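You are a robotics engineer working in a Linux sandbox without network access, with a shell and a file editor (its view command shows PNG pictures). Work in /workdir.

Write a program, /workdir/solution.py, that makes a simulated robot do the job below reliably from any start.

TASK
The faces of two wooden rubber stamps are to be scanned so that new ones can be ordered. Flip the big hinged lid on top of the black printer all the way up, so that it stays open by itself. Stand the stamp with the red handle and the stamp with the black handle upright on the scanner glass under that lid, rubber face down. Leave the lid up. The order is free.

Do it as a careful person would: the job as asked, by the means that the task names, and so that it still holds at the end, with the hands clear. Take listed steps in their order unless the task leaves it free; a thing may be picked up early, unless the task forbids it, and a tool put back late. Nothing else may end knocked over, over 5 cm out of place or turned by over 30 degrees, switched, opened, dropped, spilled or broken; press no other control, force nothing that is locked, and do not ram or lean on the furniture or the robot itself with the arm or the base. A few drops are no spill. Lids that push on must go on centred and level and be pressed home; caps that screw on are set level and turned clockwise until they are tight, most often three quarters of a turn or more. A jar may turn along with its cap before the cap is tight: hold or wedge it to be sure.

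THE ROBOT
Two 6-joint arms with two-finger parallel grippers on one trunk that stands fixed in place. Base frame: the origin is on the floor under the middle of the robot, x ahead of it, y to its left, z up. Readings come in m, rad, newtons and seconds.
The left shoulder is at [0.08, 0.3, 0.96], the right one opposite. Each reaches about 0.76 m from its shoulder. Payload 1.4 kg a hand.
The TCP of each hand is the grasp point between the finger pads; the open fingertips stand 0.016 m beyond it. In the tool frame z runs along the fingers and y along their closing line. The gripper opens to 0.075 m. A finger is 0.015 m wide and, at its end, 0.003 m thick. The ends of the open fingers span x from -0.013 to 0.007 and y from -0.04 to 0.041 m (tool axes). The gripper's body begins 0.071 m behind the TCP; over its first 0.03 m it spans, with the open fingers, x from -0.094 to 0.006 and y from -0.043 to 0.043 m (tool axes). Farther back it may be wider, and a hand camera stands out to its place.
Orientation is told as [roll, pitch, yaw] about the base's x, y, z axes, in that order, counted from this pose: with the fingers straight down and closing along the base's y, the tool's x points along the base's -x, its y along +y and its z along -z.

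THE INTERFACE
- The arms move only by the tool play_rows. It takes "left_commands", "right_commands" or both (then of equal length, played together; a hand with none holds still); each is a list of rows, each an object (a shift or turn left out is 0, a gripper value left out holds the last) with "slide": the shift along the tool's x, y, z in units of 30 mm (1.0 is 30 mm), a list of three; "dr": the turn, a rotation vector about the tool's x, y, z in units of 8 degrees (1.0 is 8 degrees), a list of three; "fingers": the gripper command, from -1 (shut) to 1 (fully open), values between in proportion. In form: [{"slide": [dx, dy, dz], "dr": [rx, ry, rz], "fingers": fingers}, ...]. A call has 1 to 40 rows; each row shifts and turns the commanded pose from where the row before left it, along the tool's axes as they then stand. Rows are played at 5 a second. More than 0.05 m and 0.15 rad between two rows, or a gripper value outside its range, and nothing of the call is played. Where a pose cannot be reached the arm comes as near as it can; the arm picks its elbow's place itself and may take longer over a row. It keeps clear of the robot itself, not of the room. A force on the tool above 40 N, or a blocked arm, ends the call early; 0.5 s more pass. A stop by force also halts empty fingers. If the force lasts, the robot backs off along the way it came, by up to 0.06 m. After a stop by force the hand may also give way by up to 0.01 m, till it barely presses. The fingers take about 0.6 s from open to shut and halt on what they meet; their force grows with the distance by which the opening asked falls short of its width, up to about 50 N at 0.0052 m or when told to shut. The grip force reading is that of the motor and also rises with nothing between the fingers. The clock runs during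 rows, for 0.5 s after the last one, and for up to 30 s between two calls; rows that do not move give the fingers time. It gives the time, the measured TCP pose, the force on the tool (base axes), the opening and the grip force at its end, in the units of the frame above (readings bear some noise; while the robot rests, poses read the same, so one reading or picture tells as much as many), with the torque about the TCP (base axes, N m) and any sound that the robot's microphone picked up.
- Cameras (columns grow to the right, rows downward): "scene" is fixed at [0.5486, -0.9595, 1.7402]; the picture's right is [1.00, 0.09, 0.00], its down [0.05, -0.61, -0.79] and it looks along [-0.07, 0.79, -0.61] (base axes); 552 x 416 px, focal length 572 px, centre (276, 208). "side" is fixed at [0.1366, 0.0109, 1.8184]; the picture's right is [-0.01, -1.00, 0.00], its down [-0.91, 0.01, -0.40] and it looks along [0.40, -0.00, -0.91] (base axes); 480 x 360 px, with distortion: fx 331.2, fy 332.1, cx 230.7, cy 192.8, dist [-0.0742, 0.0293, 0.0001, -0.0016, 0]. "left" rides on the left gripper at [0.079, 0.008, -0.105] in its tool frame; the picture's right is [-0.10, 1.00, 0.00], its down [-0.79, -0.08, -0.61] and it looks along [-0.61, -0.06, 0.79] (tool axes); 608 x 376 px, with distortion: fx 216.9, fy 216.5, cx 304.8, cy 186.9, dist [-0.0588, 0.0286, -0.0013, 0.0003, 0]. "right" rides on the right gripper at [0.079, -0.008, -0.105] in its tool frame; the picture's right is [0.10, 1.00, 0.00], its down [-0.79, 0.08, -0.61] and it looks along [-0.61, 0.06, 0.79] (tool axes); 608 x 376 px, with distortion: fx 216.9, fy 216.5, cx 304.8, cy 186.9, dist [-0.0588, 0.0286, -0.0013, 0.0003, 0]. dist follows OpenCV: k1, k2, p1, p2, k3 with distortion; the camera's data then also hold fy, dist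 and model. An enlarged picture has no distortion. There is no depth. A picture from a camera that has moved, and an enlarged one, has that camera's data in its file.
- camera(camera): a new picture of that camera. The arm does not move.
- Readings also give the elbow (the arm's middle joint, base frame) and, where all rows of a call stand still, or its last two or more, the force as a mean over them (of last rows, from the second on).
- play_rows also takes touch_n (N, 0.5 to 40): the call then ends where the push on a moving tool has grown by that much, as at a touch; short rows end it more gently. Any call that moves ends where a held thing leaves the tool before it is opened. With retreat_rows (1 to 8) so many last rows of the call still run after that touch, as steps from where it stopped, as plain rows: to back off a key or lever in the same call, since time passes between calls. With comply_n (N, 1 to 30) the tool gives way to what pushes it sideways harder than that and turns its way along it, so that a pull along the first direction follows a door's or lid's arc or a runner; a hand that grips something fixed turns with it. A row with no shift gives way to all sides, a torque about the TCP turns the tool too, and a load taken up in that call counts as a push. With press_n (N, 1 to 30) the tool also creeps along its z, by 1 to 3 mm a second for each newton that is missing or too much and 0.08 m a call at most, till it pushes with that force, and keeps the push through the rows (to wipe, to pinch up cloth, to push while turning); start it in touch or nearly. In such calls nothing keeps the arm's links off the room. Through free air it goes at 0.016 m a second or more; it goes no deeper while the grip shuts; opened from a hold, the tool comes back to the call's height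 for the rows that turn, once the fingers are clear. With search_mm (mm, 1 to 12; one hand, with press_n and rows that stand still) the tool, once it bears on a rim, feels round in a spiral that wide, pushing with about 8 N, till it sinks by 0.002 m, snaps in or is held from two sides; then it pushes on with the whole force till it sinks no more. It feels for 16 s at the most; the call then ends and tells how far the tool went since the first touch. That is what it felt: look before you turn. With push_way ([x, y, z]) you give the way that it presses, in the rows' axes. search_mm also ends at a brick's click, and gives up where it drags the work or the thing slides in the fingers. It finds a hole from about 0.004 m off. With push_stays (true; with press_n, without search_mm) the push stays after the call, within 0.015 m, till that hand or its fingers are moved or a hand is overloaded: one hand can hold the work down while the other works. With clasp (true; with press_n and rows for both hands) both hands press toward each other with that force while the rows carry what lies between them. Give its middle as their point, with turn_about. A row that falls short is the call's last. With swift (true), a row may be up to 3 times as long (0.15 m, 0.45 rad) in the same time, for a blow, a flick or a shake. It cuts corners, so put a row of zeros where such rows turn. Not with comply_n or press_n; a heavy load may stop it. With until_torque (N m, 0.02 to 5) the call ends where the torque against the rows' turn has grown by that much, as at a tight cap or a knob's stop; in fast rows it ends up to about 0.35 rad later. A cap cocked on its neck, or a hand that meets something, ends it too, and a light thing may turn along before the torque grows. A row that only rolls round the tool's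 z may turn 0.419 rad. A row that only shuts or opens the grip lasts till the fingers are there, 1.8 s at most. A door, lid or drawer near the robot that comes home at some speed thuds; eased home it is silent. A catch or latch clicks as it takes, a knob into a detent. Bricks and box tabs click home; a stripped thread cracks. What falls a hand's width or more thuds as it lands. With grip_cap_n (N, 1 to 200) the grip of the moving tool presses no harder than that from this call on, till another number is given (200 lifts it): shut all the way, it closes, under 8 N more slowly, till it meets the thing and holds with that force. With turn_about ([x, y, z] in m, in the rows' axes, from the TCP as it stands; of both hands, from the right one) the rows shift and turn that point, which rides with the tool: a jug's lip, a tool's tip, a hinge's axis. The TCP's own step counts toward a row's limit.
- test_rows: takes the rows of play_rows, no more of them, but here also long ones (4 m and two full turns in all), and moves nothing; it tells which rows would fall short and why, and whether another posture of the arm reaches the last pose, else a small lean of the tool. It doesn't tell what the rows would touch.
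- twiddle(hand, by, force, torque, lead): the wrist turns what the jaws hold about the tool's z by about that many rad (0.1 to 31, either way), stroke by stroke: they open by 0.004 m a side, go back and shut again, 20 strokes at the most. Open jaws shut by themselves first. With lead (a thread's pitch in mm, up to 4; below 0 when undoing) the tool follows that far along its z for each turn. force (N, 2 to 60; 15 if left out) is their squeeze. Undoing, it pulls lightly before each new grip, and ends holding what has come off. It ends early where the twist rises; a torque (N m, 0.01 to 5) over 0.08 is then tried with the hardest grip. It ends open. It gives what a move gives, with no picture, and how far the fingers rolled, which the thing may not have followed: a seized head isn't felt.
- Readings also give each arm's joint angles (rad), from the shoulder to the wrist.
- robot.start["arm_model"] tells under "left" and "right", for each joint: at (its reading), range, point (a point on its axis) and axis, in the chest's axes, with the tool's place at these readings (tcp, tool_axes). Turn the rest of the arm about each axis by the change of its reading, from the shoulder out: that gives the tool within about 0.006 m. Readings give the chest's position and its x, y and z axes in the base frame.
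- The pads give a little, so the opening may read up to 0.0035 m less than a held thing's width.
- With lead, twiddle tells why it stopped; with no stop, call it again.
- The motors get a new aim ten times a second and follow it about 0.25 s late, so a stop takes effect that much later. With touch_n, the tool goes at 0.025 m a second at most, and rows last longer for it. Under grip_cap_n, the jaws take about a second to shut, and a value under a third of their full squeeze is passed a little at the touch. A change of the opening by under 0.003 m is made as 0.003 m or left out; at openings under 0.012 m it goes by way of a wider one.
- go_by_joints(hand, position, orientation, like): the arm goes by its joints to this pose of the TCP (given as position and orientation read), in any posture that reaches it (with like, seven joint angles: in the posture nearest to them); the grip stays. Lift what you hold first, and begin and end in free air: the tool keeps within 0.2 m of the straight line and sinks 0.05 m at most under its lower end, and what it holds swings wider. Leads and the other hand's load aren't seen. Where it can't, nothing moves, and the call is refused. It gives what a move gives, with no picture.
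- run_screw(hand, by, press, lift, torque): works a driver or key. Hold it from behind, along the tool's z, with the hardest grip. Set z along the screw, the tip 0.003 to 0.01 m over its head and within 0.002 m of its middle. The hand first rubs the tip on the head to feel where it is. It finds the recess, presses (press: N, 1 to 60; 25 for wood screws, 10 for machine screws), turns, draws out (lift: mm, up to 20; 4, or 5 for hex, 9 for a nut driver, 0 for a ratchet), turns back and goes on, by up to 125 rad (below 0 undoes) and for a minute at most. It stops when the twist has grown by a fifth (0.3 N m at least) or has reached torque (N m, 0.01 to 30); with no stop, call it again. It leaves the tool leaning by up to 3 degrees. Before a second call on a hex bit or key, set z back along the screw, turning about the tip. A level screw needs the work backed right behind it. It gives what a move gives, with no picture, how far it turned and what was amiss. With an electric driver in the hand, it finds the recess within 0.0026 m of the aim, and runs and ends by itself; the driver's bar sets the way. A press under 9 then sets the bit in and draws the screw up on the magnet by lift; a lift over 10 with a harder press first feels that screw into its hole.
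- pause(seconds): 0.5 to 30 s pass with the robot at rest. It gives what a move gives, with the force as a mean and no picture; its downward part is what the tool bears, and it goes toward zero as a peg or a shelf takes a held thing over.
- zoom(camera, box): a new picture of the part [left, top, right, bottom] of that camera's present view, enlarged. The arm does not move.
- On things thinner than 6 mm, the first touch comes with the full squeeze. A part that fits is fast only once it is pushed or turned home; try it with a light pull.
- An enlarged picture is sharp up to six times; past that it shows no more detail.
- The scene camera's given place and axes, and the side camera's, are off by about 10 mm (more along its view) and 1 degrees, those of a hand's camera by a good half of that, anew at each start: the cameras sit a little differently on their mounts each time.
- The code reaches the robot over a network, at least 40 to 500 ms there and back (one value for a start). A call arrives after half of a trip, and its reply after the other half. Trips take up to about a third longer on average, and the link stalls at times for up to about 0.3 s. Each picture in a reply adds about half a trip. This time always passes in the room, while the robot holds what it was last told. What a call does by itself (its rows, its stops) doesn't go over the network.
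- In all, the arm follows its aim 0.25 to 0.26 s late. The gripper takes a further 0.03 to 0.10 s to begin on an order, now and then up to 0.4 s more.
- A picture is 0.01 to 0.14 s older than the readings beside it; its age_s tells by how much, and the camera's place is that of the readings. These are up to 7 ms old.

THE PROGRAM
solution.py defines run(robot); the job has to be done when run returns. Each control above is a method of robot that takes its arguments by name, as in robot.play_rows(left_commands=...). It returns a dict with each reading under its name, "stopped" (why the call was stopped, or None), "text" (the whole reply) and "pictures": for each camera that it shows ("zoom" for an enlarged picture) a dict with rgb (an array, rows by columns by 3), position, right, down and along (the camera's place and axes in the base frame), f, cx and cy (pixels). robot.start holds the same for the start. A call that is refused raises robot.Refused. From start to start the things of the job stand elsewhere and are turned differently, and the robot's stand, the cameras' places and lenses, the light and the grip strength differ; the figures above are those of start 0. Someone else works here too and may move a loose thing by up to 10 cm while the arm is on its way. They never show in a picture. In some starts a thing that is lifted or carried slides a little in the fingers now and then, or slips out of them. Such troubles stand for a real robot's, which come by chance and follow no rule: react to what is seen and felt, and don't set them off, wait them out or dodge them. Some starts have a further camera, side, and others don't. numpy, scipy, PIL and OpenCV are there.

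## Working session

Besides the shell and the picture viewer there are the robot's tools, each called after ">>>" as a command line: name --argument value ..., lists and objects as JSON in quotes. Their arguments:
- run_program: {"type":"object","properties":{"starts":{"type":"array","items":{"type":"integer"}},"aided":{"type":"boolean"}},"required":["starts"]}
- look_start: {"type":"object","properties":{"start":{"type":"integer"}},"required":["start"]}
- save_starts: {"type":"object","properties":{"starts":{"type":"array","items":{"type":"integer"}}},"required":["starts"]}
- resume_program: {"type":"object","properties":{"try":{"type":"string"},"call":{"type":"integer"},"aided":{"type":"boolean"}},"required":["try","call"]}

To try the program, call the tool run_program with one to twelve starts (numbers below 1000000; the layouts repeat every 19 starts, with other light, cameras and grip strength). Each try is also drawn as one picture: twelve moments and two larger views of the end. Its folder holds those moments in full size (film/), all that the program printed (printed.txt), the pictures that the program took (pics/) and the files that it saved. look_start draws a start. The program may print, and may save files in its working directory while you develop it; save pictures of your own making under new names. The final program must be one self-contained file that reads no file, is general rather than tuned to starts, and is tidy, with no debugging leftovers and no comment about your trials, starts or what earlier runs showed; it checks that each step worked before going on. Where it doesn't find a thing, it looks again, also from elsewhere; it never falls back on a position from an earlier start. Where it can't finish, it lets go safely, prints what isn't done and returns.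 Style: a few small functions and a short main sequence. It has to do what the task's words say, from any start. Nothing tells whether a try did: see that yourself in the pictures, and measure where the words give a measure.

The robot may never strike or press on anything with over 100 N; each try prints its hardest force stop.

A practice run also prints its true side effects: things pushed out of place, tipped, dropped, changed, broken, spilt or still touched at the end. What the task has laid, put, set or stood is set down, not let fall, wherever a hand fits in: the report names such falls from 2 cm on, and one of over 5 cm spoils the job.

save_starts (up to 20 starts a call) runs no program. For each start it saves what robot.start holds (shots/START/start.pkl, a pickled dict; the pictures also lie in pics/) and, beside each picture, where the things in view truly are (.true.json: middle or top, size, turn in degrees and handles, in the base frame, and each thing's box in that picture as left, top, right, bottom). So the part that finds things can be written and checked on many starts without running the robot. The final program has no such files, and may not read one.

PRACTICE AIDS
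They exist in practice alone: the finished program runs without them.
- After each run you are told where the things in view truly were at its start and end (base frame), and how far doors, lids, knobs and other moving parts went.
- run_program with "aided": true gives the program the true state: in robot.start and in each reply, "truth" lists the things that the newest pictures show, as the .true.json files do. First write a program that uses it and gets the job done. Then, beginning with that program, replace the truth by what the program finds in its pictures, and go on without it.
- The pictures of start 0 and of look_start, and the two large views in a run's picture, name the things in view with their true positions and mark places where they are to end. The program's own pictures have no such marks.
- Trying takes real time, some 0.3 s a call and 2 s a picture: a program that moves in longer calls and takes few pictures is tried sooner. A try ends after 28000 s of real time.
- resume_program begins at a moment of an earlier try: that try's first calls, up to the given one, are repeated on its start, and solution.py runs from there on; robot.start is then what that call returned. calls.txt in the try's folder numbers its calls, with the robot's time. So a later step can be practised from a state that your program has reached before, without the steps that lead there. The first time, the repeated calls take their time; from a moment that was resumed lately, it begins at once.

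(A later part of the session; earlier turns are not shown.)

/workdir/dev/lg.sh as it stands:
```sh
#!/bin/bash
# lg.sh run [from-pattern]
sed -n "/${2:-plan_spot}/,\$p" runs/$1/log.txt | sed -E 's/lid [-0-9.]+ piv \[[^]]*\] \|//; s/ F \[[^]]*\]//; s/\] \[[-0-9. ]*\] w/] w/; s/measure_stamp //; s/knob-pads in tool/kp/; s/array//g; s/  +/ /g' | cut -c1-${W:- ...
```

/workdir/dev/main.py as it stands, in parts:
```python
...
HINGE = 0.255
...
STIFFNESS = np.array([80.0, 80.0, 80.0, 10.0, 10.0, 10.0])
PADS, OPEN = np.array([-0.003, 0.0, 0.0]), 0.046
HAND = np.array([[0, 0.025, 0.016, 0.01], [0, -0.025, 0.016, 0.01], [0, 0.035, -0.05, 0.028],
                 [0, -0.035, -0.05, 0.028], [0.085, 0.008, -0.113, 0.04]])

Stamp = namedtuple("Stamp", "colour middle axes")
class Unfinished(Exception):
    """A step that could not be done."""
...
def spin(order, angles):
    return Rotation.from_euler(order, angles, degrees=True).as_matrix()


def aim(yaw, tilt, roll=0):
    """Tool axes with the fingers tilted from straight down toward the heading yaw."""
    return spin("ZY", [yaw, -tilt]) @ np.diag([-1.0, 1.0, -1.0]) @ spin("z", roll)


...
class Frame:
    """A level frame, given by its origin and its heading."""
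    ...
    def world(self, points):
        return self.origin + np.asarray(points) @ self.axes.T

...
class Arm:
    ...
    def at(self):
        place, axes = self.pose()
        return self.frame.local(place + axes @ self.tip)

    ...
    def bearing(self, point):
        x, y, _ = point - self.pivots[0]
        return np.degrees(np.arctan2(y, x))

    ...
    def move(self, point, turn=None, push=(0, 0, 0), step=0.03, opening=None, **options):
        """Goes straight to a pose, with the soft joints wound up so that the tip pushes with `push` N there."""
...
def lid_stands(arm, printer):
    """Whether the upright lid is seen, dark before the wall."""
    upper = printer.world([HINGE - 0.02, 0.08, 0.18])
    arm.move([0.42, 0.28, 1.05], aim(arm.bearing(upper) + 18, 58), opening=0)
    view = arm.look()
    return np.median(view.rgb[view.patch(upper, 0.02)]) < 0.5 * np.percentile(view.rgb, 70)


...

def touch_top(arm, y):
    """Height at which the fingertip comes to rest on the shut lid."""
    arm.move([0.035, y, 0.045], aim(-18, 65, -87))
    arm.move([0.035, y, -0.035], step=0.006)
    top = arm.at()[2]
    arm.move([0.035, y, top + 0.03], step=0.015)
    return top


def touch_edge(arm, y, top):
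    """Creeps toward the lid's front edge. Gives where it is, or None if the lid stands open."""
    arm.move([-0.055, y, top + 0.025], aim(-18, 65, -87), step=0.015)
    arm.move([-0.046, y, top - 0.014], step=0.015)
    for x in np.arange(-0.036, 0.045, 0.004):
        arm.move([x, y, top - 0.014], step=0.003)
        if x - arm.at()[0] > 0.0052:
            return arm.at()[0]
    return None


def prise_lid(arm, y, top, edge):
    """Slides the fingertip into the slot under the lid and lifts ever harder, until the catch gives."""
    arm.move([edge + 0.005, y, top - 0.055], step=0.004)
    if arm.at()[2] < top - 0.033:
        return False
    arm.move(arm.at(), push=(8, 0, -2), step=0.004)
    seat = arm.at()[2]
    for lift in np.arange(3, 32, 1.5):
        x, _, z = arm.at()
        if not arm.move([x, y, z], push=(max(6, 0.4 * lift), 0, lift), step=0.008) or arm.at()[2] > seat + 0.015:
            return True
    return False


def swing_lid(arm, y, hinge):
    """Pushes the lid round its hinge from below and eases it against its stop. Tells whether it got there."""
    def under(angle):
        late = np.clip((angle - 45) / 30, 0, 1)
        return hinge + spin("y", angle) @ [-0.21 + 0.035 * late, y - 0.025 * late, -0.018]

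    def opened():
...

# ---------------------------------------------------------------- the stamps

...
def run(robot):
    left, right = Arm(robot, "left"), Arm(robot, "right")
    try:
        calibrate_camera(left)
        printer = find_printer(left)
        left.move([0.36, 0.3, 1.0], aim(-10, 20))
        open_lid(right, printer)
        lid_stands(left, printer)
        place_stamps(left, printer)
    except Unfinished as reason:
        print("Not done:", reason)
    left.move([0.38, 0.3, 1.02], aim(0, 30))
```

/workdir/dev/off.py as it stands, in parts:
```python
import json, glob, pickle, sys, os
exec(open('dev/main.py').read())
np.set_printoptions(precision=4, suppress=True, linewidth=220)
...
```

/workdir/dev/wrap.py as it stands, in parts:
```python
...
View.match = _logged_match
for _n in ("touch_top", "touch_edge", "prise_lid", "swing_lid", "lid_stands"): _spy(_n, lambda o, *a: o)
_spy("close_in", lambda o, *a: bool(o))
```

```bash
cd /workdir; W=170 dev/lg.sh 025_start47 lid_stands
```

```text
lid_stands:406 t104 [0.4233 0.281 1.0479] e [ 3.3 1. -2.1] w 0.0 el123 paid [0.463, 0.246, 0.754] y-36 t0 | true [0.582, 0.153, 0.754] y-24 t0
== lid_stands True
stand_by:154 t106 [0.3628 0.2597 0.9883] e [ 2.8 -0.3 -1.6] w 0.0 el105 paid [0.463, 0.246, 0.754] y-36 t0 | true [0.582, 0.153, 0.754] y-24 t0
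 fit [0.4757 0.248 0.7394] up [-0.05 -0.03 1. ] yaw -42 misfit 0.14
 fit [0.5761 0.1467 0.7462] up [-0.02 -0.06 1. ] yaw -30 misfit 0.15
 fit [0.7023 0.7159 0.4384] up [-0.45 0.89 0.04] yaw -151 misfit 1.22
== survey_desk {'red': ([0.4757, 0.248 , 0.7315]), 'black': ([0.5761, 0.1467, 0.7315])}
== plan_spot (([ 0.649 , -0.0547, 0.842 ]), 62)
stand_by:154 t111 [0.4538 0.2513 0.8806] e [-2. 0.8 -0.8] w 0.0456 el108 paid [0.463, 0.246, 0.754] y-36 t0 | true [0.582, 0.153, 0.754] y-24 t0
 fit [0.4719 0.252 0.7344] up [-0.06 -0.04 1. ] yaw 138 misfit 0.17
close_in:542 t114 [0.4152 0.256 0.8679] e [ 5.6 -1. 0.6] w 0.0456 el159 paid [0.463, 0.246, 0.754] y-36 t0 | true [0.582, 0.153, 0.754] y-24 t0
close_in:543 t116 [0.4502 0.2531 0.8056] e [ 0.9 0.8 -1.6] w 0.0456 el153 paid [0.463, 0.246, 0.754] y-36 t0 | true [0.582, 0.153, 0.754] y-24 t0
 match [0.4729 0.2497 0.7369] 0.58
== follow ('red', 'shift', ([ 1. , -2.2, 2.6]), 'kp', ([13.2, -3. , 30.2]))
close_in:552 t118 [0.4501 0.2514 0.8055] e [ 0.6 2. -4.9] w 0.0456 el153 paid [0.463, 0.246, 0.754] y-36 t0 | true [0.582, 0.153, 0.754] y-24 t0
close_in:553 t120 [0.4708 0.2487 0.7805] e [1.4 1.6 0.1] w 0.0456 el147 paid [0.463, 0.246, 0.754] y-36 t0 | true [0.582, 0.153, 0.754] y-24 t0
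 match [0.4705 0.2455 0.7365] 0.56
== follow ('red', 'shift', ([-2.4, -4.3, -0.4]), 'kp', ([ 2.1, -5.5, -1.6]))
close_in:552 t122 [0.4517 0.2453 0.8057] e [ 5.2 1. -2.6] w 0.0456 el153 paid [0.463, 0.246, 0.754] y-36 t0 | true [0.582, 0.153, 0.754] y-24 t0
close_in:553 t124 [0.4682 0.2425 0.7776] e [ 1.8 0.6 -0.6] w 0.0456 el148 paid [0.463, 0.246, 0.754] y-36 t0 | true [0.582, 0.153, 0.754] y-24 t0
 match [0.4721 0.2448 0.7368] 0.54
== follow ('red', 'shift', ([ 1.6, -0.6, 0.3]), 'kp', ([-2.3, 0.5, 0. ]))
== close_in True
carry:571 t126 [0.4691 0.2434 0.7778] e [ 2.7 1.5 -0.4] w 0.0296 el147 paid [0.463, 0.246, 0.754] y-36 t0 | true [0.582, 0.153, 0.754] y-24 t0
carry:572 t128 [0.4699 0.2427 0.7782] e [ 3.5 0.8 -0.1] w 0.0223 el147 paid [0.464, 0.247, 0.755] y-36 t3 | true [0.582, 0.153, 0.754] y-24 t0
carry:580 t129 [0.4707 0.2431 0.8014] e [ 0.8 0.4 -6.7] w 0.0223 el147 paid [0.464, 0.247, 0.777] y-36 t3 | true [0.582, 0.153, 0.754] y-24 t0
 match [0.4707 0.2464 0.7607] 0.64
== follow ('red', 'shift', ([-1.7, 1.1, 0.6]), 'kp', ([-0.8, 1. , -3. ]))
carry:580 t134 [0.4505 0.2462 0.9395] e [ 0.4 0.7 -8.6] w 0.0223 el142 paid [0.444, 0.251, 0.906] y-35 t3 | true [0.582, 0.153, 0.754] y-24 t0
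 match [0.4444 0.2527 0.8944] 0.48
== follow ('red', 'shift', ([-7.6, 4.3, -3.8]), 'kp', ([ 6. , 3.5, -6.5]))
carry:580 t139 [0.5589 0.0059 0.9427] e [ 4.1 3.8 -0.5] w 0.0222 el96 paid [0.554, 0.02, 0.908] y-58 t3 | true [0.582, 0.153, 0.754] y-24 t0
 match [0.5542 0.0139 0.8987] 0.48
== follow ('red', 'shift', ([-7.4, 7. , -2.6]), 'kp', ([ 5.9, 2.3, -8.8]))
carry:580 t142 [ 0.6245 -0.0328 0.9401] e [5.5 3.8 1.9] w 0.0222 el68 paid [0.621, -0.018, 0.904] y-58 t3 | true [0.582, 0.153, 0.754] y-24 t0
 match [ 0.6217 -0.0254 0.8955] 0.47
== follow ('red', 'shift', ([-5.6, 6.5, -3.2]), 'kp', ([ 5.5, 2.8, -6.9]))
set_down:560 t146 [ 0.6544 -0.0505 0.9235] e [5.4 4.2 2.3] w 0.0222 el51 paid [0.651, -0.036, 0.887] y-58 t3 | true [0.582, 0.153, 0.754] y-24 t0
set_down:564 t147 [ 0.6543 -0.051 0.921 ] e [5.3 3.7 3.9] w 0.0222 el51 paid [0.651, -0.036, 0.884] y-59 t3 | true [0.582, 0.153, 0.754] y-24 t0
set_down:564 t148 [ 0.6546 -0.0514 0.9172] e [5.6 3.3 4.1] w 0.0222 el51 paid [0.651, -0.036, 0.88] y-59 t3 | true [0.582, 0.153, 0.754] y-24 t0
set_down:564 t149 [ 0.6552 -0.0518 0.9145] e [6.2 2.9 5.4] w 0.0222 el51 paid [0.651, -0.036, 0.878] y-59 t3 | true [0.582, 0.153, 0.754] y-24 t0
set_down:564 t150 [ 0.6562 -0.0525 0.9142] e [7.2 2.2 9. ] w 0.0222 el51 paid [0.652, -0.037, 0.877] y-59 t3 | true [0.582, 0.153, 0.754] y-24 t0
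withdraw:591 t151 [ 0.6561 -0.0525 0.914 ] e [7.1 2.2 8.8] w 0.0462 el51 paid [0.653, -0.035, 0.876] y-59 t0 | true [0.582, 0.153, 0.754] y-24 t0
withdraw:592 t154 [ 0.6334 -0.0361 0.9511] e [ 7.4 -1.5 -7.8] w 0.0462 el61 paid [0.653, -0.035, 0.876] y-59 t0 | true [0.582, 0.153, 0.754] y-24 t0
withdraw:593 t155 [ 0.606 -0.0183 0.9948] e [ 7. -2.6 -5.3] w 0.0462 el69 paid [0.653, -0.035, 0.876] y-59 t0 | true [0.582, 0.153, 0.754] y-24 t0
stand_by:154 t158 [0.5223 0.0281 1.0247] e [ 6.1 2.8 -8.7] w 0.0 el55 paid [0.653, -0.035, 0.876] y-59 t0 | true [0.582, 0.153, 0.754] y-24 t0
 fit [ 0.4522 -0.0262 0.9712] up [-0.07 -0.2 0.98] yaw 83 misfit 0.6
 fit [ 0.6559 -0.0429 0.8757] up [-0.06 -0.06 1. ] yaw 118 misfit 0.11
== survey_glass {'red': ([ 0.6559, -0.0429, 0.8757])}
stand_by:154 t162 [0.3665 0.2583 0.9877] e [ 6.5 -1.7 -2.2] w 0.0 el105 paid [0.653, -0.035, 0.876] y-59 t0 | true [0.582, 0.153, 0.754] y-24 t0
 fit [0.5764 0.1488 0.7471] up [-0.01 -0.06 1. ] yaw 150 misfit 0.16
 fit [0.5643 0.5582 0.6424] up [0.49 0.29 0.82] yaw 122 misfit 2.12
== survey_desk {'black': ([0.5764, 0.1488, 0.7315])}
== plan_spot (([ 0.6976, -0.0005, 0.842 ]), 68)
stand_by:154 t167 [0.5626 0.1571 0.8843] e [5.5 2.6 2.8] w 0.0455 el66 paid [0.653, -0.035, 0.876] y-59 t0 | true [0.582, 0.153, 0.754] y-24 t0
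 fit [0.5878 0.1525 0.7423] up [-0. -0.09 1. ] yaw -29 misfit 0.13
close_in:542 t170 [0.5345 0.1663 0.8672] e [ 4.5 1.5 -8. ] w 0.0455 el127 paid [0.653, -0.035, 0.876] y-59 t0 | true [0.582, 0.153, 0.754] y-24 t0
close_in:543 t171 [0.5704 0.1557 0.815 ] e [ 2. 1.6 -0.2] w 0.0455 el118 paid [0.653, -0.035, 0.876] y-59 t0 | true [0.582, 0.153, 0.754] y-24 t0
 match [0.5953 0.1506 0.736 ] 0.53
== follow ('black', 'shift', ([ 7.5, -1.9, -6.3]), 'kp', ([20.3, -1.9, 39.8]))
close_in:552 t174 [0.5757 0.1527 0.8077] e [ 1.7 2.1 -0.3] w 0.0455 el117 paid [0.653, -0.035, 0.876] y-59 t0 | true [0.582, 0.153, 0.754] y-24 t0
close_in:553 t175 [0.5966 0.1477 0.7787] e [3.4 2.5 0.7] w 0.0455 el110 paid [0.653, -0.035, 0.876] y-59 t0 | true [0.582, 0.153, 0.754] y-24 t0
 match [0.5814 0.1497 0.7381] 0.71
== follow ('black', 'shift', ([-13.9, -0.9, 2.1]), 'kp', ([ 4.5, -5.9, -13.7]))
close_in:552 t178 [0.5624 0.1511 0.7995] e [ 3.7 2.3 -9.7] w 0.0455 el120 paid [0.653, -0.035, 0.876] y-59 t0 | true [0.582, 0.153, 0.754] y-24 t0
close_in:553 t180 [0.5814 0.1456 0.7794] e [3.5 2.1 0.1] w 0.0455 el114 paid [0.653, -0.035, 0.876] y-59 t0 | true [0.582, 0.153, 0.754] y-24 t0
 match [0.5934 0.1456 0.7364] 0.53
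== follow ('black', 'shift', ([12. , -4.1, -1.7]), 'kp', ([-5.5, -0.6, 11.2]))
close_in:552 t182 [0.5777 0.1468 0.8041] e [ 7.2 1.8 -4. ] w 0.0455 el116 paid [0.653, -0.035, 0.876] y-59 t0 | true [0.582, 0.153, 0.754] y-24 t0
close_in:553 t184 [0.5942 0.1414 0.7786] e [4.5 1.7 0.5] w 0.0455 el110 paid [0.653, -0.035, 0.876] y-59 t0 | true [0.582, 0.153, 0.754] y-24 t0
 match [0.5899 0.1468 0.7366] 0.56
== follow ('black', 'shift', ([-3.5, 1.2, 0.3]), 'kp', ([ 1.3, 0.3, -4.6]))
== close_in True
carry:571 t186 [0.5959 0.1413 0.7808] e [6.2 1.6 2.7] w 0.0305 el110 paid [0.653, -0.035, 0.876] y-59 t0 | true [0.582, 0.153, 0.754] y-24 t0
carry:572 t188 [0.5961 0.1414 0.7808] e [6.4 1.7 2.7] w 0.0215 el110 paid [0.653, -0.035, 0.876] y-59 t0 | true [0.582, 0.153, 0.754] y-24 t0
carry:580 t190 [0.5956 0.1419 0.797 ] e [ -0.6 0.5 -13.7] w 0.0215 el109 paid [0.653, -0.035, 0.876] y-59 t0 | true [0.58, 0.153, 0.77] y-24 t2
 match [0.5811 0.1501 0.755 ] 0.58
== follow ('black', 'shift', ([-7. , 2.4, 1.8]), 'kp', ([ 5.7, 0.3, -12.7]))
carry:580 t194 [0.5802 0.1487 0.938 ] e [ 3.2 1.6 -12.7] w 0.0215 el107 paid [0.653, -0.035, 0.876] y-59 t0 | true [0.564, 0.158, 0.91] y-24 t2
 match [0.5672 0.1546 0.8952] 0.58
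== follow ('black', 'shift', ([-5.6, 0.2, 1.1]), 'kp', ([ 5.5, -1.5, -10.6]))
carry:580 t197 [0.6014 0.0509 0.9433] e [ 3.3 4.5 -2.5] w 0.0215 el97 paid [0.653, -0.035, 0.876] y-59 t0 | true [0.589, 0.065, 0.913] y-33 t4
 match [0.5921 0.0589 0.9 ] 0.57
== follow ('black', 'shift', ([-6.9, 3.1, 1.3]), 'kp', ([ 5.7, -0.5, -12.7]))
carry:580 t200 [0.6715 0.0186 0.9433] e [5.6 4.2 2.5] w 0.0215 el69 paid [0.653, -0.035, 0.876] y-59 t0 | true [0.661, 0.034, 0.912] y-33 t5
 match [0.6627 0.0263 0.9001] 0.57
== follow ('black', 'shift', ([-7. , 3.1, 1.4]), 'kp', ([ 5.7, -0.5, -12.8]))
set_down:560 t204 [0.7038 0.0035 0.9272] e [6.2 4. 3.4] w 0.0215 el51 paid [0.653, -0.035, 0.876] y-59 t0 | true [0.694, 0.019, 0.896] y-33 t5
set_down:564 t205 [0.7043 0.0032 0.9265] e [6.7 3.7 6.7] w 0.0215 el50 paid [0.653, -0.035, 0.876] y-59 t0 | true [0.694, 0.019, 0.895] y-33 t5
set_down:564 t206 [0.7046 0.0032 0.9231] e [7. 3.7 7.3] w 0.0215 el51 paid [0.653, -0.035, 0.876] y-59 t0 | true [0.694, 0.019, 0.891] y-33 t5
set_down:564 t207 [0.7047 0.0033 0.9188] e [7.1 3.8 7. ] w 0.0215 el51 paid [0.653, -0.035, 0.876] y-59 t0 | true [0.694, 0.019, 0.887] y-33 t4
set_down:564 t208 [0.7041 0.003 0.9152] e [6.6 3.5 7.4] w 0.0215 el51 paid [0.653, -0.035, 0.876] y-59 t0 | true [0.693, 0.019, 0.883] y-33 t4
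set_down:564 t209 [0.7034 0.003 0.9098] e [5.9 3.5 6. ] w 0.0215 el52 paid [0.653, -0.035, 0.876] y-59 t0 | true [0.693, 0.019, 0.878] y-33 t4
set_down:564 t210 [0.705 0.0027 0.9096] e [7.5 3.2 9.8] w 0.0215 el52 paid [0.653, -0.035, 0.876] y-59 t0 | true [0.694, 0.018, 0.878] y-33 t5
withdraw:591 t212 [0.7048 0.0024 0.9095] e [7.3 2.9 9.7] w 0.0466 el52 paid [0.653, -0.035, 0.876] y-59 t0 | true [0.697, 0.017, 0.876] y-33 t0
withdraw:592 t214 [0.6807 0.016 0.9471] e [ 7.7 -1.1 -7.4] w 0.0466 el62 paid [0.653, -0.035, 0.876] y-59 t0 | true [0.697, 0.017, 0.876] y-33 t0
withdraw:593 t215 [0.6517 0.0301 0.9959] e [ 7.3 -2.7 -4.1] w 0.0466 el71 paid [0.653, -0.035, 0.876] y-59 t0 | true [0.697, 0.017, 0.876] y-33 t0
stand_by:154 t218 [0.5511 0.0735 1.0323] e [ 7.2 1.5 -1.2] w 0.013 el52 paid [0.653, -0.035, 0.876] y-59 t0 | true [0.697, 0.017, 0.876] y-33 t0
 fit [ 0.6527 -0.0355 0.8697] up [-0.05 -0.07 1. ] yaw 118 misfit 0.17
 fit [0.6957 0.0123 0.8779] up [-0.05 -0.08 1. ] yaw 143 misfit 0.16
== survey_glass {'black': ([0.6957, 0.0123, 0.8779]), 'red': ([ 0.6527, -0.0355, 0.8697])}
run:628 t222 [0.3867 0.2962 1.02 ] e [ 6.7 -3.8 0. ] w 0.0 el105 paid [0.653, -0.035, 0.876] y-59 t0 | true [0.697, 0.017, 0.876] y-33 t0
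```

```bash
cd /workdir; cp dev/main.py dev/main_v2.py; python3 - <<'EOF'
s=open('dev/main.py').read()
a=s.index('def touch_top(arm, y):'); b=s.index('# ---------------------------------------------------------------- the stamps')
new='''def touch_top(arm, y):
    """Height at which the fingertip comes to rest on the shut lid."""
    arm.move([0.035, y, 0.045], aim(*PRISING))
    arm.move([0.035, y, -0.035], step=0.006)
    top = arm.at()[2]
    arm.move([0.035, y, top + 0.03], step=0.015)
    return top


def touch_edge(arm, y, top):
    """Creeps toward the lid's front edge. Gives where it is, or None if the lid stands open."""
    arm.move([-0.055, y, top + 0.025], aim(*PRISING), step=0.015, opening=0.06)
    arm.move([-0.046, y, top - 0.014], step=0.015)
    for x in np.arange(-0.036, 0.045, 0.004):
        arm.move([x, y, top - 0.014], step=0.003)
        if x - arm.at()[0] > 0.0052:
            return arm.at()[0]
    return None


def prise_lid(arm, y, top, edge):
    """Slides the fingertip into the slot under the lid and lifts ever harder, until the catch gives."""
    arm.move([edge + 0.005, y, top - 0.055], step=0.004)
    if arm.at()[2] < top - 0.033:
        return False
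    arm.move(arm.at(), push=(8, 0, -2), step=0.004)
    seat = arm.at()[2]
    for lift in np.arange(3, 36, 1.5):
        x, _, z = arm.at()
        if not arm.move([x, y, z], push=(max(6, 0.4 * lift), 0, lift), step=0.008) or arm.at()[2] > seat + 0.015:
            return True
    return False


def lid_angle(arm, hinge):
    """The angle of a lid that rests on the fingertip."""
    x, _, z = arm.at() - hinge
    return np.degrees(np.arctan2(z, -x) + np.arcsin(0.018 / np.hypot(x, z)))


def under_lid(hinge, angle, radius):
    return hinge + spin("y", angle) @ [-radius, 0, -0.018]


def swing_lid(arm, hinge, radius, until):
    """Pushes the lid round its hinge from below, as hard as it needs, with the hand ever more in line with the arm."""
    last = [12 + arm.bearing(arm.frame.world(under_lid(hinge, 80, radius))) - arm.frame.yaw, 100, -90]
    force = 3
    for _ in range(20):
        angle = min(lid_angle(arm, hinge) + 12, until + 4)
        share = np.clip((angle - 25) / 50, 0, 1)
        turn = aim(*((1 - share) * np.array(LIFTING) + share * np.array(last)))
        arm.move(under_lid(hinge, angle, radius), turn, push=force * spin("y", angle)[:, 2], step=0.012)
        force = np.clip(force + 0.3 * (angle - lid_angle(arm, hinge)), 0, 25)
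        if lid_angle(arm, hinge) > until:
            return


def ease_home(arm, hinge):
    """Eases the lid against its stop, and tells whether the stop was felt."""
    _, y, z = arm.at()
    arm.move([hinge[0] - 0.033, y, z], step=0.002)
    for x in hinge[0] + np.arange(-0.027, 0.005, 0.006):
        before = arm.at()[0]
        arm.move([x, y, z], step=0.002)
        if arm.at()[0] < before + 0.002:
            return lid_angle(arm, hinge) > 81
    return False


def raise_lid(arm, hinge):
    """Lifts the loose lid's edge, then gets well under the lid with shut fingers and pushes it upright."""
    if lid_angle(arm, hinge) < 20:
        arm.move(arm.at(), aim(*LIFTING), push=(4, 0, 2), step=0.012)
        arm.move(under_lid(hinge, lid_angle(arm, hinge), 0.21), push=(2, 0, 1), step=0.012)
        swing_lid(arm, hinge, 0.21, 21)
    arm.move([hinge[0] - 0.28, *arm.at()[1:]], aim(*LIFTING), step=0.015)
    arm.tip, hinge = SHUT_TIPS, hinge - [0, 0.02, 0]
    arm.move(under_lid(hinge, 9, 0.28), opening=0)
    arm.move(under_lid(hinge, 12, 0.2), step=0.015)
    swing_lid(arm, hinge, 0.18, 70)
    return ease_home(arm, hinge)


def open_lid(arm, watcher, printer):
    """Opens the lid with a hand that is turned on its side, while the other hand's camera checks the result."""
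    arm.move([0.42, -0.2, 0.97], aim(0, 50, -45), opening=0.06)
    arm.frame, arm.tip = printer, LOWER_TIP
    middle = np.interp(printer.origin[0], [0.49, 0.59], [-0.04, -0.085])
    top, front, stops = touch_top(arm, middle), 0.0, 0
    for y in middle + np.array([0, -0.015, 0.015, -0.025, 0.025]):
        edge = touch_edge(arm, y, top)
        front = front if edge is None else edge
        if edge is None or prise_lid(arm, y, top, edge):
            stops += raise_lid(arm, np.array([front + HINGE, y, top]))
        arm.move(arm.at() - [0.06, 0, 0], step=0.012)
        arm.tip = LOWER_TIP
        arm.move([-0.06, y, top + 0.12], aim(*PRISING))
        if stops and (stops > 1 or lid_stands(watcher, printer)):
            break
    arm.frame, arm.tip = Frame(), PADS
    arm.move([0.38, -0.32, 1.0], aim(0, 35))
    if stops < 2 and not lid_stands(watcher, printer):
        raise Unfinished("the lid is not up, and no stamp is on the glass")


'''
s=s[:a]+new+s[b:]
s=s.replace('''PADS, OPEN = np.array([-0.003, 0.0, 0.0]), 0.046
''','''PADS, OPEN = np.array([-0.003, 0.0, 0.0]), 0.046
LOWER_TIP, SHUT_TIPS = np.array([-0.003, 0.03, 0.016]), np.array([0.0, 0.0, 0.016])
PRISING, LIFTING = (-18, 65, -87), (-18, 80, -87)  # heading, tilt and roll of the hand at the lid
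''')
s=s.replace('''        open_lid(right, printer)
        lid_stands(left, printer)
''','''        open_lid(right, left, printer)
''')
open('dev/main.py','w').write(s)
w=open('dev/wrap.py').read()
w=w.replace('"swing_lid", "lid_stands"','"raise_lid", "lid_stands"')
open('dev/wrap.py','w').write(w)
EOF
cat dev/main.py dev/wrap.py > solution.py; python3 -c "import ast;ast.parse(open('solution.py').read())"
cat > dev/ll.sh <<'EOF'
#!/bin/bash
# lid log
for r in "$@"; do echo "### $r"; sed -n '/== touch_edge/,/survey_desk/p' runs/$r/log.txt | grep -v "^   fit\|^stand_by\|^lid_stands\|survey_desk\|^touch_edge" | sed -E 's/ \| (paid|true).*//; s/  +/ /g; s/stopped in row ([0-9]+) \(right hand\): /STOP\1 /; s/ w 0\.0[0-9]*//; s/swing_lid/sw/; s/prise_lid/pr/; s/piv \[([0-9.]+),[^]]*\]/\1/; s/\] \[[-0-9. ]*\] F/] F/' | awk '/^pr/{last=$0; n++; next} {if(last!=""){print n" x "last; last=""; n=0} print}' | cut -c1-${W:-190}; done
EOF
```

```text
(no output)
```

>>> run_program --starts '[46,48,49,50,51,53]' --aided true

```text
start 46: the program ran to its end; ended at 247 s after 151 calls; force stops 2, the hardest at 40 N; side effects: none; picture: runs/026_start46/film.png
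truly, at the start (base frame, m): scanner lid middle [0.714, -0.12, 0.855], turned to -0.0 degrees (shut 0.0, open 88.0); paid stamp middle [0.433, 0.215, 0.754], turned 44.0 degrees; scanner glass top [0.713, -0.12, 0.842], turned -90.0 degrees; true copy stamp middle [0.533, 0.302, 0.754], turned 100.0 degrees; printer power key middle [0.611, -0.304, 0.864], slid to -0.0 (shut 0.0, open 0.002); paper slip middle [0.474, -0.145, 0.72], its own corners [[0.465, -0.195, 0.72], [0.524, -0.13, 0.72], [0.484, -0.094, 0.72], [0.425, -0.159, 0.72]], 100% lying open; printer copy key middle [0.637, -0.304, 0.864], slid to -0.0 (shut 0.0, open 0.002); printer output flap middle [0.585, -0.152, 0.787], turned to 0.0 degrees (shut 0.0, open 88.0); printer test page key middle [0.663, -0.304, 0.864], slid to -0.0 (shut 0.0, open 0.002); handwritten note middle [0.595, -0.454, 0.75], its own corners [[0.502, -0.502, 0.75], [0.676, -0.521, 0.75], [0.688, -0.406, 0.75], [0.514, -0.388, 0.75]], 100% lying open; printer head cleaning key middle [0.689, -0.304, 0.864], slid to -0.0 (shut 0.0, open 0.002); paper cassette middle [0.659, -0.152, 0.734], slid to 0.0 (shut 0.0, open 0.165); wad of copy paper middle [0.673, -0.152, 0.733], turned -90.0 degrees; usb lead middle [0.594, -0.593, 0.768]; power strip switch middle [0.717, -0.481, 0.783], turned to 12.0 degrees (shut -12.0, open 12.0); printer middle [0.731, -0.152, 0.794], turned -90.0 degrees
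truly, at the end (base frame, m): scanner lid middle [0.838, -0.119, 0.987], turned to 88.0 degrees (shut 0.0, open 88.0); paid stamp middle [0.702, -0.031, 0.876], turned 28.0 degrees; scanner glass top [0.723, -0.119, 0.842], turned -90.0 degrees; true copy stamp middle [0.661, -0.092, 0.876], turned 64.0 degrees; printer power key middle [0.621, -0.303, 0.864], slid to -0.0 (shut 0.0, open 0.002); printer copy key middle [0.647, -0.303, 0.864], slid to -0.0 (shut 0.0, open 0.002); printer test page key middle [0.673, -0.303, 0.864], slid to -0.0 (shut 0.0, open 0.002); printer head cleaning key middle [0.699, -0.303, 0.864], slid to -0.0 (shut 0.0, open 0.002); paper slip middle [0.474, -0.145, 0.72], its own corners [[0.465, -0.195, 0.72], [0.524, -0.13, 0.72], [0.484, -0.094, 0.72], [0.425, -0.159, 0.72]], 100% lying open; printer output flap middle [0.595, -0.151, 0.787], turned to 0.0 degrees (shut 0.0, open 88.0); handwritten note middle [0.595, -0.454, 0.75], its own corners [[0.502, -0.502, 0.75], [0.676, -0.52, 0.75], [0.688, -0.406, 0.75], [0.514, -0.388, 0.75]], 100% lying open; usb lead middle [0.594, -0.593, 0.768]; power strip switch middle [0.717, -0.476, 0.783], turned to 12.0 degrees (shut -12.0, open 12.0); paper cassette middle [0.669, -0.151, 0.734], slid to 0.0 (shut 0.0, open 0.165); wad of copy paper middle [0.683, -0.151, 0.733], turned -90.0 degrees; calculator zero key middle [0.511, -0.687, 0.781], slid to -0.0 (shut 0.0, open 0.002)
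truly, parts that move: scanner lid turns from 0 (shut) to 88 (open) degrees: -0 at the start, -0 to 88 on the way, 88 at the end; printer power key slides from 0 (shut) to 2 (open) mm: -0 at the start, -0 to -0 on the way, -0 at the end; printer copy key slides from 0 (shut) to 2 (open) mm: -0 at the start, -0 to -0 on the way, -0 at the end; printer output flap turns from 0 (shut) to 88 (open) degrees: 0 at the start, 0 to 0 on the way, 0 at the end; printer test page key slides from 0 (shut) to 2 (open) mm: -0 at the start, -0 to -0 on the way, -0 at the end; printer head cleaning key slides from 0 (shut) to 2 (open) mm: -0 at the start, -0 to -0 on the way, -0 at the end; paper cassette slides from 0 (shut) to 165 (open) mm: 0 at the start, 0 to 0 on the way, 0 at the end; power strip switch turns from -12 (shut) to 12 (open) degrees: 12 at the start, 12 to 12 on the way, 12 at the end

start 48: the program ran to its end; ended at 179 s after 152 calls; force stops 1, the hardest at 49 N; side effects: none; picture: runs/026_start48/film.png
truly, at the start (base frame, m): scanner lid middle [0.714, -0.07, 0.855], turned to -0.0 degrees (shut 0.0, open 88.0); paid stamp middle [0.598, 0.171, 0.754], turned 145.0 degrees; scanner glass top [0.713, -0.07, 0.842], turned -90.0 degrees; true copy stamp middle [0.486, 0.336, 0.754], turned -40.0 degrees; printer power key middle [0.611, -0.254, 0.864], slid to -0.0 (shut 0.0, open 0.002); printer copy key middle [0.637, -0.254, 0.864], slid to -0.0 (shut 0.0, open 0.002); handwritten note middle [0.595, -0.404, 0.75], its own corners [[0.502, -0.452, 0.75], [0.676, -0.471, 0.75], [0.688, -0.356, 0.75], [0.514, -0.338, 0.75]], 100% lying open; printer test page key middle [0.663, -0.254, 0.864], slid to -0.0 (shut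 0.0, open 0.002); paper slip middle [0.474, -0.095, 0.72], its own corners [[0.465, -0.145, 0.72], [0.524, -0.08, 0.72], [0.484, -0.044, 0.72], [0.425, -0.109, 0.72]], 100% lying open; printer output flap middle [0.585, -0.102, 0.787], turned to 0.0 degrees (shut 0.0, open 88.0); printer head cleaning key middle [0.689, -0.254, 0.864], slid to -0.0 (shut 0.0, open 0.002); usb lead middle [0.594, -0.543, 0.768]; power strip switch middle [0.717, -0.431, 0.783], turned to 12.0 degrees (shut -12.0, open 12.0); paper cassette middle [0.659, -0.102, 0.734], slid to 0.0 (shut 0.0, open 0.165); calculator zero key middle [0.511, -0.637, 0.781], slid to -0.0 (shut 0.0, open 0.002); wad of copy paper middle [0.673, -0.102, 0.733], turned -90.0 degrees
truly, at the end (base frame, m): scanner lid middle [0.838, -0.069, 0.987], turned to 88.0 degrees (shut 0.0, open 88.0); paid stamp middle [0.701, 0.014, 0.876], turned 133.0 degrees; scanner glass top [0.723, -0.069, 0.842], turned -90.0 degrees; true copy stamp middle [0.656, -0.04, 0.876], turned -73.0 degrees; printer power key middle [0.621, -0.253, 0.864], slid to -0.0 (shut 0.0, open 0.002); printer copy key middle [0.647, -0.253, 0.864], slid to -0.0 (shut 0.0, open 0.002); printer test page key middle [0.673, -0.253, 0.864], slid to -0.0 (shut 0.0, open 0.002); handwritten note middle [0.595, -0.404, 0.75], its own corners [[0.502, -0.452, 0.75], [0.676, -0.47, 0.75], [0.688, -0.356, 0.75], [0.514, -0.338, 0.75]], 100% lying open; printer head cleaning key middle [0.699, -0.253, 0.864], slid to -0.0 (shut 0.0, open 0.002); paper slip middle [0.474, -0.095, 0.72], its own corners [[0.465, -0.145, 0.72], [0.524, -0.08, 0.72], [0.484, -0.044, 0.72], [0.425, -0.109, 0.72]], 100% lying open; printer output flap middle [0.595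, -0.101, 0.787], turned to 0.0 degrees (shut 0.0, open 88.0); usb lead middle [0.594, -0.543, 0.768]; calculator zero key middle [0.511, -0.637, 0.781], slid to -0.0 (shut 0.0, open 0.002); calculator point key middle [0.53, -0.64, 0.781], slid to -0.0 (shut 0.0, open 0.002); power strip switch middle [0.717, -0.426, 0.783], turned to 12.0 degrees (shut -12.0, open 12.0); calculator double zero key middle [0.507, -0.657, 0.781], slid to -0.0 (shut 0.0, open 0.002)
truly, parts that move: scanner lid turns from 0 (shut) to 88 (open) degrees: -0 at the start, -0 to 88 on the way, 88 at the end; printer power key slides from 0 (shut) to 2 (open) mm: -0 at the start, -0 to -0 on the way, -0 at the end; printer copy key slides from 0 (shut) to 2 (open) mm: -0 at the start, -0 to -0 on the way, -0 at the end; printer test page key slides from 0 (shut) to 2 (open) mm: -0 at the start, -0 to -0 on the way, -0 at the end; printer output flap turns from 0 (shut) to 88 (open) degrees: 0 at the start, 0 to 0 on the way, 0 at the end; printer head cleaning key slides from 0 (shut) to 2 (open) mm: -0 at the start, -0 to -0 on the way, -0 at the end; power strip switch turns from -12 (shut) to 12 (open) degrees: 12 at the start, 12 to 12 on the way, 12 at the end; paper cassette slides from 0 (shut) to 165 (open) mm: 0 at the start, 0 to 0 on the way, 0 at the end

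start 49: the program ran to its end; ended at 190 s after 157 calls; force stops 1, the hardest at 40 N; side effects: none; picture: runs/026_start49/film.png
truly, at the start (base frame, m): scanner lid middle [0.664, -0.07, 0.855], turned to -0.0 degrees (shut 0.0, open 88.0); paid stamp middle [0.436, 0.152, 0.754], turned 44.0 degrees; scanner glass top [0.663, -0.07, 0.842], turned -90.0 degrees; true copy stamp middle [0.389, 0.297, 0.754], turned 48.0 degrees; printer power key middle [0.561, -0.254, 0.864], slid to -0.0 (shut 0.0, open 0.002); printer copy key middle [0.587, -0.254, 0.864], slid to -0.0 (shut 0.0, open 0.002); printer test page key middle [0.613, -0.254, 0.864], slid to -0.0 (shut 0.0, open 0.002); handwritten note middle [0.545, -0.404, 0.75], its own corners [[0.452, -0.452, 0.75], [0.626, -0.471, 0.75], [0.638, -0.356, 0.75], [0.464, -0.338, 0.75]], 100% lying open; printer head cleaning key middle [0.639, -0.254, 0.864], slid to -0.0 (shut 0.0, open 0.002); printer output flap middle [0.535, -0.102, 0.787], turned to 0.0 degrees (shut 0.0, open 88.0); paper slip middle [0.424, -0.095, 0.72], its own corners [[0.415, -0.145, 0.72], [0.474, -0.08, 0.72], [0.434, -0.044, 0.72], [0.375, -0.109, 0.72]], 100% lying open; usb lead middle [0.544, -0.543, 0.768]; power strip switch middle [0.667, -0.431, 0.783], turned to 12.0 degrees (shut -12.0, open 12.0); paper cassette middle [0.609, -0.102, 0.734], slid to 0.0 (shut 0.0, open 0.165); wad of copy paper middle [0.623, -0.102, 0.733], turned -90.0 degrees; printer plug middle [0.711, -0.421, 0.784], turned 12.0 degrees
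truly, at the end (base frame, m): scanner lid middle [0.788, -0.068, 0.987], turned to 88.0 degrees (shut 0.0, open 88.0); paid stamp middle [0.657, 0.022, 0.876], turned 41.0 degrees; scanner glass top [0.673, -0.069, 0.842], turned -90.0 degrees; true copy stamp middle [0.624, -0.038, 0.876], turned 19.0 degrees; printer power key middle [0.571, -0.253, 0.864], slid to -0.0 (shut 0.0, open 0.002); printer copy key middle [0.597, -0.253, 0.864], slid to -0.0 (shut 0.0, open 0.002); printer test page key middle [0.623, -0.253, 0.864], slid to -0.0 (shut 0.0, open 0.002); printer head cleaning key middle [0.649, -0.253, 0.864], slid to -0.0 (shut 0.0, open 0.002); handwritten note middle [0.545, -0.404, 0.75], its own corners [[0.452, -0.452, 0.75], [0.626, -0.47, 0.75], [0.638, -0.356, 0.75], [0.464, -0.338, 0.75]], 100% lying open; printer output flap middle [0.545, -0.101, 0.787], turned to 0.0 degrees (shut 0.0, open 88.0); usb lead middle [0.544, -0.543, 0.768]; paper slip middle [0.424, -0.095, 0.72], its own corners [[0.415, -0.145, 0.72], [0.474, -0.08, 0.72], [0.434, -0.044, 0.72], [0.375, -0.109, 0.72]], 100% lying open; power strip switch middle [0.667, -0.426, 0.783], turned to 12.0 degrees (shut -12.0, open 12.0); calculator zero key middle [0.461, -0.637, 0.781], slid to -0.0 (shut 0.0, open 0.002); calculator point key middle [0.48, -0.64, 0.781], slid to -0.0 (shut 0.0, open 0.002); printer plug middle [0.711, -0.418, 0.784], turned 10.0 degrees
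truly, parts that move: scanner lid turns from 0 (shut) to 88 (open) degrees: -0 at the start, -0 to 88 on the way, 88 at the end; printer power key slides from 0 (shut) to 2 (open) mm: -0 at the start, -0 to -0 on the way, -0 at the end; printer copy key slides from 0 (shut) to 2 (open) mm: -0 at the start, -0 to -0 on the way, -0 at the end; printer test page key slides from 0 (shut) to 2 (open) mm: -0 at the start, -0 to -0 on the way, -0 at the end; printer head cleaning key slides from 0 (shut) to 2 (open) mm: -0 at the start, -0 to -0 on the way, -0 at the end; printer output flap turns from 0 (shut) to 88 (open) degrees: 0 at the start, 0 to 0 on the way, 0 at the end; power strip switch turns from -12 (shut) to 12 (open) degrees: 12 at the start, 12 to 12 on the way, 12 at the end; paper cassette slides from 0 (shut) to 165 (open) mm: 0 at the start, 0 to 0 on the way, 0 at the end

start 50: the program ran to its end; ended at 195 s after 177 calls; force stops 1, the hardest at 40 N; side effects: none; picture: runs/026_start50/film.png
truly, at the start (base frame, m): scanner lid middle [0.614, -0.07, 0.855], turned to -0.0 degrees (shut 0.0, open 88.0); paid stamp middle [0.348, 0.164, 0.754], turned -153.0 degrees; scanner glass top [0.613, -0.07, 0.842], turned -90.0 degrees; true copy stamp middle [0.504, 0.362, 0.754], turned -147.0 degrees; printer power key middle [0.511, -0.254, 0.864], slid to -0.0 (shut 0.0, open 0.002); printer copy key middle [0.537, -0.254, 0.864], slid to -0.0 (shut 0.0, open 0.002); printer test page key middle [0.563, -0.254, 0.864], slid to -0.0 (shut 0.0, open 0.002); handwritten note middle [0.495, -0.404, 0.75], its own corners [[0.402, -0.452, 0.75], [0.576, -0.471, 0.75], [0.588, -0.356, 0.75], [0.414, -0.338, 0.75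]], 100% lying open; printer head cleaning key middle [0.589, -0.254, 0.864], slid to -0.0 (shut 0.0, open 0.002); printer output flap middle [0.485, -0.102, 0.787], turned to 0.0 degrees (shut 0.0, open 88.0); paper slip middle [0.374, -0.095, 0.72], its own corners [[0.365, -0.145, 0.72], [0.424, -0.08, 0.72], [0.384, -0.044, 0.72], [0.325, -0.109, 0.72]], 100% lying open; usb lead middle [0.494, -0.543, 0.768]; paper cassette middle [0.559, -0.102, 0.734], slid to 0.0 (shut 0.0, open 0.165); wad of copy paper middle [0.573, -0.102, 0.733], turned -90.0 degrees; printer plug middle [0.661, -0.421, 0.784], turned 12.0 degrees; printer cord middle [0.68, -0.338, 0.763]
truly, at the end (base frame, m): scanner lid middle [0.738, -0.069, 0.987], turned to 88.0 degrees (shut 0.0, open 88.0); paid stamp middle [0.348, 0.164, 0.754], turned -153.0 degrees; scanner glass top [0.623, -0.069, 0.842], turned -90.0 degrees; true copy stamp middle [0.574, -0.053, 0.876], turned 171.0 degrees; printer power key middle [0.521, -0.253, 0.864], slid to -0.0 (shut 0.0, open 0.002); printer copy key middle [0.547, -0.253, 0.864], slid to -0.0 (shut 0.0, open 0.002); printer test page key middle [0.573, -0.253, 0.864], slid to -0.0 (shut 0.0, open 0.002); printer head cleaning key middle [0.599, -0.253, 0.864], slid to -0.0 (shut 0.0, open 0.002); handwritten note middle [0.495, -0.404, 0.75], its own corners [[0.402, -0.452, 0.75], [0.576, -0.47, 0.75], [0.588, -0.356, 0.75], [0.414, -0.338, 0.75]], 100% lying open; printer output flap middle [0.495, -0.101, 0.787], turned to 0.0 degrees (shut 0.0, open 88.0); power strip switch middle [0.617, -0.426, 0.783], turned to 12.0 degrees (shut -12.0, open 12.0); usb lead middle [0.494, -0.543, 0.768]; paper slip middle [0.374, -0.095, 0.72],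 its own corners [[0.365, -0.145, 0.72], [0.424, -0.08, 0.72], [0.384, -0.044, 0.72], [0.325, -0.109, 0.72]], 100% lying open; printer plug middle [0.661, -0.418, 0.784], turned 9.0 degrees; power strip middle [0.661, -0.418, 0.765], turned 9.0 degrees; printer cord middle [0.687, -0.336, 0.763]
truly, parts that move: scanner lid turns from 0 (shut) to 88 (open) degrees: -0 at the start, -0 to 88 on the way, 88 at the end; printer power key slides from 0 (shut) to 2 (open) mm: -0 at the start, -0 to -0 on the way, -0 at the end; printer copy key slides from 0 (shut) to 2 (open) mm: -0 at the start, -0 to -0 on the way, -0 at the end; printer test page key slides from 0 (shut) to 2 (open) mm: -0 at the start, -0 to -0 on the way, -0 at the end; printer head cleaning key slides from 0 (shut) to 2 (open) mm: -0 at the start, -0 to -0 on the way, -0 at the end; printer output flap turns from 0 (shut) to 88 (open) degrees: 0 at the start, 0 to 0 on the way, 0 at the end; paper cassette slides from 0 (shut) to 165 (open) mm: 0 at the start, 0 to 0 on the way, 0 at the end; ink port flap turns from 0 (shut) to 100 (open) degrees: -0 at the start, -0 to -0 on the way, -0 at the end
Not done: not on the glass: the stamp with the red handle

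start 51: the program ran to its end; ended at 201 s after 150 calls; force stops 1, the hardest at 40 N; side effects: none; picture: runs/026_start51/film.png
truly, at the start (base frame, m): scanner lid middle [0.664, -0.12, 0.855], turned to -0.0 degrees (shut 0.0, open 88.0); paid stamp middle [0.402, 0.121, 0.754], turned -138.0 degrees; scanner glass top [0.663, -0.12, 0.842], turned -90.0 degrees; true copy stamp middle [0.499, 0.304, 0.754], turned -42.0 degrees; printer power key middle [0.561, -0.304, 0.864], slid to -0.0 (shut 0.0, open 0.002); printer copy key middle [0.587, -0.304, 0.864], slid to -0.0 (shut 0.0, open 0.002); printer test page key middle [0.613, -0.304, 0.864], slid to -0.0 (shut 0.0, open 0.002); printer output flap middle [0.535, -0.152, 0.787], turned to 0.0 degrees (shut 0.0, open 88.0); paper slip middle [0.424, -0.145, 0.72], its own corners [[0.415, -0.195, 0.72], [0.474, -0.13, 0.72], [0.434, -0.094, 0.72], [0.375, -0.159, 0.72]], 100% lying open; printer head cleaning key middle [0.639, -0.304, 0.864], slid to -0.0 (shut 0.0, open 0.002); handwritten note middle [0.545, -0.454, 0.75], its own corners [[0.452, -0.502, 0.75], [0.626, -0.521, 0.75], [0.638, -0.406, 0.75], [0.464, -0.388, 0.75]], 100% lying open; paper cassette middle [0.609, -0.152, 0.734], slid to 0.0 (shut 0.0, open 0.165); wad of copy paper middle [0.623, -0.152, 0.733], turned -90.0 degrees; power strip switch middle [0.667, -0.481, 0.783], turned to 12.0 degrees (shut -12.0, open 12.0); usb lead middle [0.544, -0.593, 0.768]; printer middle [0.681, -0.152, 0.794], turned -90.0 degrees
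truly, at the end (base frame, m): scanner lid middle [0.788, -0.12, 0.987], turned to 88.0 degrees (shut 0.0, open 88.0); paid stamp middle [0.648, -0.033, 0.876], turned -137.0 degrees; scanner glass top [0.673, -0.12, 0.842], turned -90.0 degrees; true copy stamp middle [0.612, -0.088, 0.876], turned -81.0 degrees; printer power key middle [0.571, -0.304, 0.864], slid to -0.0 (shut 0.0, open 0.002); printer copy key middle [0.597, -0.304, 0.864], slid to -0.0 (shut 0.0, open 0.002); printer test page key middle [0.623, -0.304, 0.864], slid to -0.0 (shut 0.0, open 0.002); printer head cleaning key middle [0.649, -0.304, 0.864], slid to -0.0 (shut 0.0, open 0.002); printer output flap middle [0.545, -0.152, 0.787], turned to 0.0 degrees (shut 0.0, open 88.0); handwritten note middle [0.545, -0.454, 0.75], its own corners [[0.452, -0.502, 0.75], [0.626, -0.52, 0.75], [0.638, -0.406, 0.75], [0.464, -0.388, 0.75]], 100% lying open; paper slip middle [0.424, -0.145, 0.72], its own corners [[0.415, -0.195, 0.72], [0.474, -0.13, 0.72], [0.434, -0.094, 0.72], [0.375, -0.159, 0.72]], 100% lying open; usb lead middle [0.544, -0.593, 0.768]; power strip switch middle [0.667, -0.477, 0.783], turned to 12.0 degrees (shut -12.0, open 12.0); paper cassette middle [0.619, -0.152, 0.734], slid to 0.0 (shut 0.0, open 0.165); wad of copy paper middle [0.633, -0.152, 0.733], turned -90.0 degrees; printer plug middle [0.711, -0.469, 0.784], turned 10.0 degrees
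truly, parts that move: scanner lid turns from 0 (shut) to 88 (open) degrees: -0 at the start, -0 to 88 on the way, 88 at the end; printer power key slides from 0 (shut) to 2 (open) mm: -0 at the start, -0 to -0 on the way, -0 at the end; printer copy key slides from 0 (shut) to 2 (open) mm: -0 at the start, -0 to -0 on the way, -0 at the end; printer test page key slides from 0 (shut) to 2 (open) mm: -0 at the start, -0 to -0 on the way, -0 at the end; printer output flap turns from 0 (shut) to 88 (open) degrees: 0 at the start, 0 to 0 on the way, 0 at the end; printer head cleaning key slides from 0 (shut) to 2 (open) mm: -0 at the start, -0 to -0 on the way, -0 at the end; paper cassette slides from 0 (shut) to 165 (open) mm: 0 at the start, 0 to 0 on the way, 0 at the end; power strip switch turns from -12 (shut) to 12 (open) degrees: 12 at the start, 12 to 12 on the way, 12 at the end

start 53: the program ran to its end; ended at 185 s after 158 calls; force stops 1, the hardest at 40 N; side effects: none; picture: runs/026_start53/film.png
truly, at the start (base frame, m): scanner lid middle [0.664, -0.12, 0.855], turned to -0.0 degrees (shut 0.0, open 88.0); paid stamp middle [0.545, 0.116, 0.754], turned 64.0 degrees; scanner glass top [0.663, -0.12, 0.842], turned -90.0 degrees; true copy stamp middle [0.523, 0.315, 0.754], turned -29.0 degrees; printer power key middle [0.561, -0.304, 0.864], slid to -0.0 (shut 0.0, open 0.002); printer copy key middle [0.587, -0.304, 0.864], slid to -0.0 (shut 0.0, open 0.002); printer test page key middle [0.613, -0.304, 0.864], slid to -0.0 (shut 0.0, open 0.002); printer output flap middle [0.535, -0.152, 0.787], turned to 0.0 degrees (shut 0.0, open 88.0); paper slip middle [0.424, -0.145, 0.72], its own corners [[0.415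, -0.195, 0.72], [0.474, -0.13, 0.72], [0.434, -0.094, 0.72], [0.375, -0.159, 0.72]], 100% lying open; printer head cleaning key middle [0.639, -0.304, 0.864], slid to -0.0 (shut 0.0, open 0.002); handwritten note middle [0.545, -0.454, 0.75], its own corners [[0.452, -0.502, 0.75], [0.626, -0.521, 0.75], [0.638, -0.406, 0.75], [0.464, -0.388, 0.75]], 100% lying open; paper cassette middle [0.609, -0.152, 0.734], slid to 0.0 (shut 0.0, open 0.165); wad of copy paper middle [0.623, -0.152, 0.733], turned -90.0 degrees; usb lead middle [0.544, -0.593, 0.768]; printer middle [0.681, -0.152, 0.794], turned -90.0 degrees; printer cord middle [0.73, -0.388, 0.763]
truly, at the end (base frame, m): scanner lid middle [0.788, -0.119, 0.987], turned to 88.0 degrees (shut 0.0, open 88.0); paid stamp middle [0.649, -0.034, 0.876], turned 55.0 degrees; scanner glass top [0.673, -0.119, 0.842], turned -90.0 degrees; true copy stamp middle [0.612, -0.089, 0.876], turned -64.0 degrees; printer power key middle [0.571, -0.303, 0.864], slid to -0.0 (shut 0.0, open 0.002); printer copy key middle [0.597, -0.303, 0.864], slid to -0.0 (shut 0.0, open 0.002); printer test page key middle [0.623, -0.303, 0.864], slid to -0.0 (shut 0.0, open 0.002); printer head cleaning key middle [0.649, -0.303, 0.864], slid to -0.0 (shut 0.0, open 0.002); printer output flap middle [0.545, -0.151, 0.787], turned to 0.0 degrees (shut 0.0, open 88.0); handwritten note middle [0.545, -0.454, 0.75], its own corners [[0.452, -0.502, 0.75], [0.626, -0.52, 0.75], [0.638, -0.406, 0.75], [0.464, -0.388, 0.75]], 100% lying open; paper slip middle [0.424, -0.145, 0.72], its own corners [[0.415, -0.195, 0.72], [0.474, -0.13, 0.72], [0.434, -0.094, 0.72], [0.375, -0.159, 0.72]], 100% lying open; power strip switch middle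 [0.667, -0.476, 0.783], turned to 12.0 degrees (shut -12.0, open 12.0); usb lead middle [0.544, -0.593, 0.768]; paper cassette middle [0.619, -0.151, 0.734], slid to 0.0 (shut 0.0, open 0.165); wad of copy paper middle [0.633, -0.151, 0.733], turned -90.0 degrees; printer plug middle [0.711, -0.468, 0.784], turned 10.0 degrees
truly, parts that move: scanner lid turns from 0 (shut) to 88 (open) degrees: -0 at the start, -0 to 88 on the way, 88 at the end; printer power key slides from 0 (shut) to 2 (open) mm: -0 at the start, -0 to -0 on the way, -0 at the end; printer copy key slides from 0 (shut) to 2 (open) mm: -0 at the start, -0 to -0 on the way, -0 at the end; printer test page key slides from 0 (shut) to 2 (open) mm: -0 at the start, -0 to -0 on the way, -0 at the end; printer output flap turns from 0 (shut) to 88 (open) degrees: 0 at the start, 0 to 0 on the way, 0 at the end; printer head cleaning key slides from 0 (shut) to 2 (open) mm: -0 at the start, -0 to -0 on the way, -0 at the end; paper cassette slides from 0 (shut) to 165 (open) mm: 0 at the start, 0 to 0 on the way, 0 at the end; ink port flap turns from 0 (shut) to 100 (open) degrees: -0 at the start, -0 to -0 on the way, -0 at the end
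```

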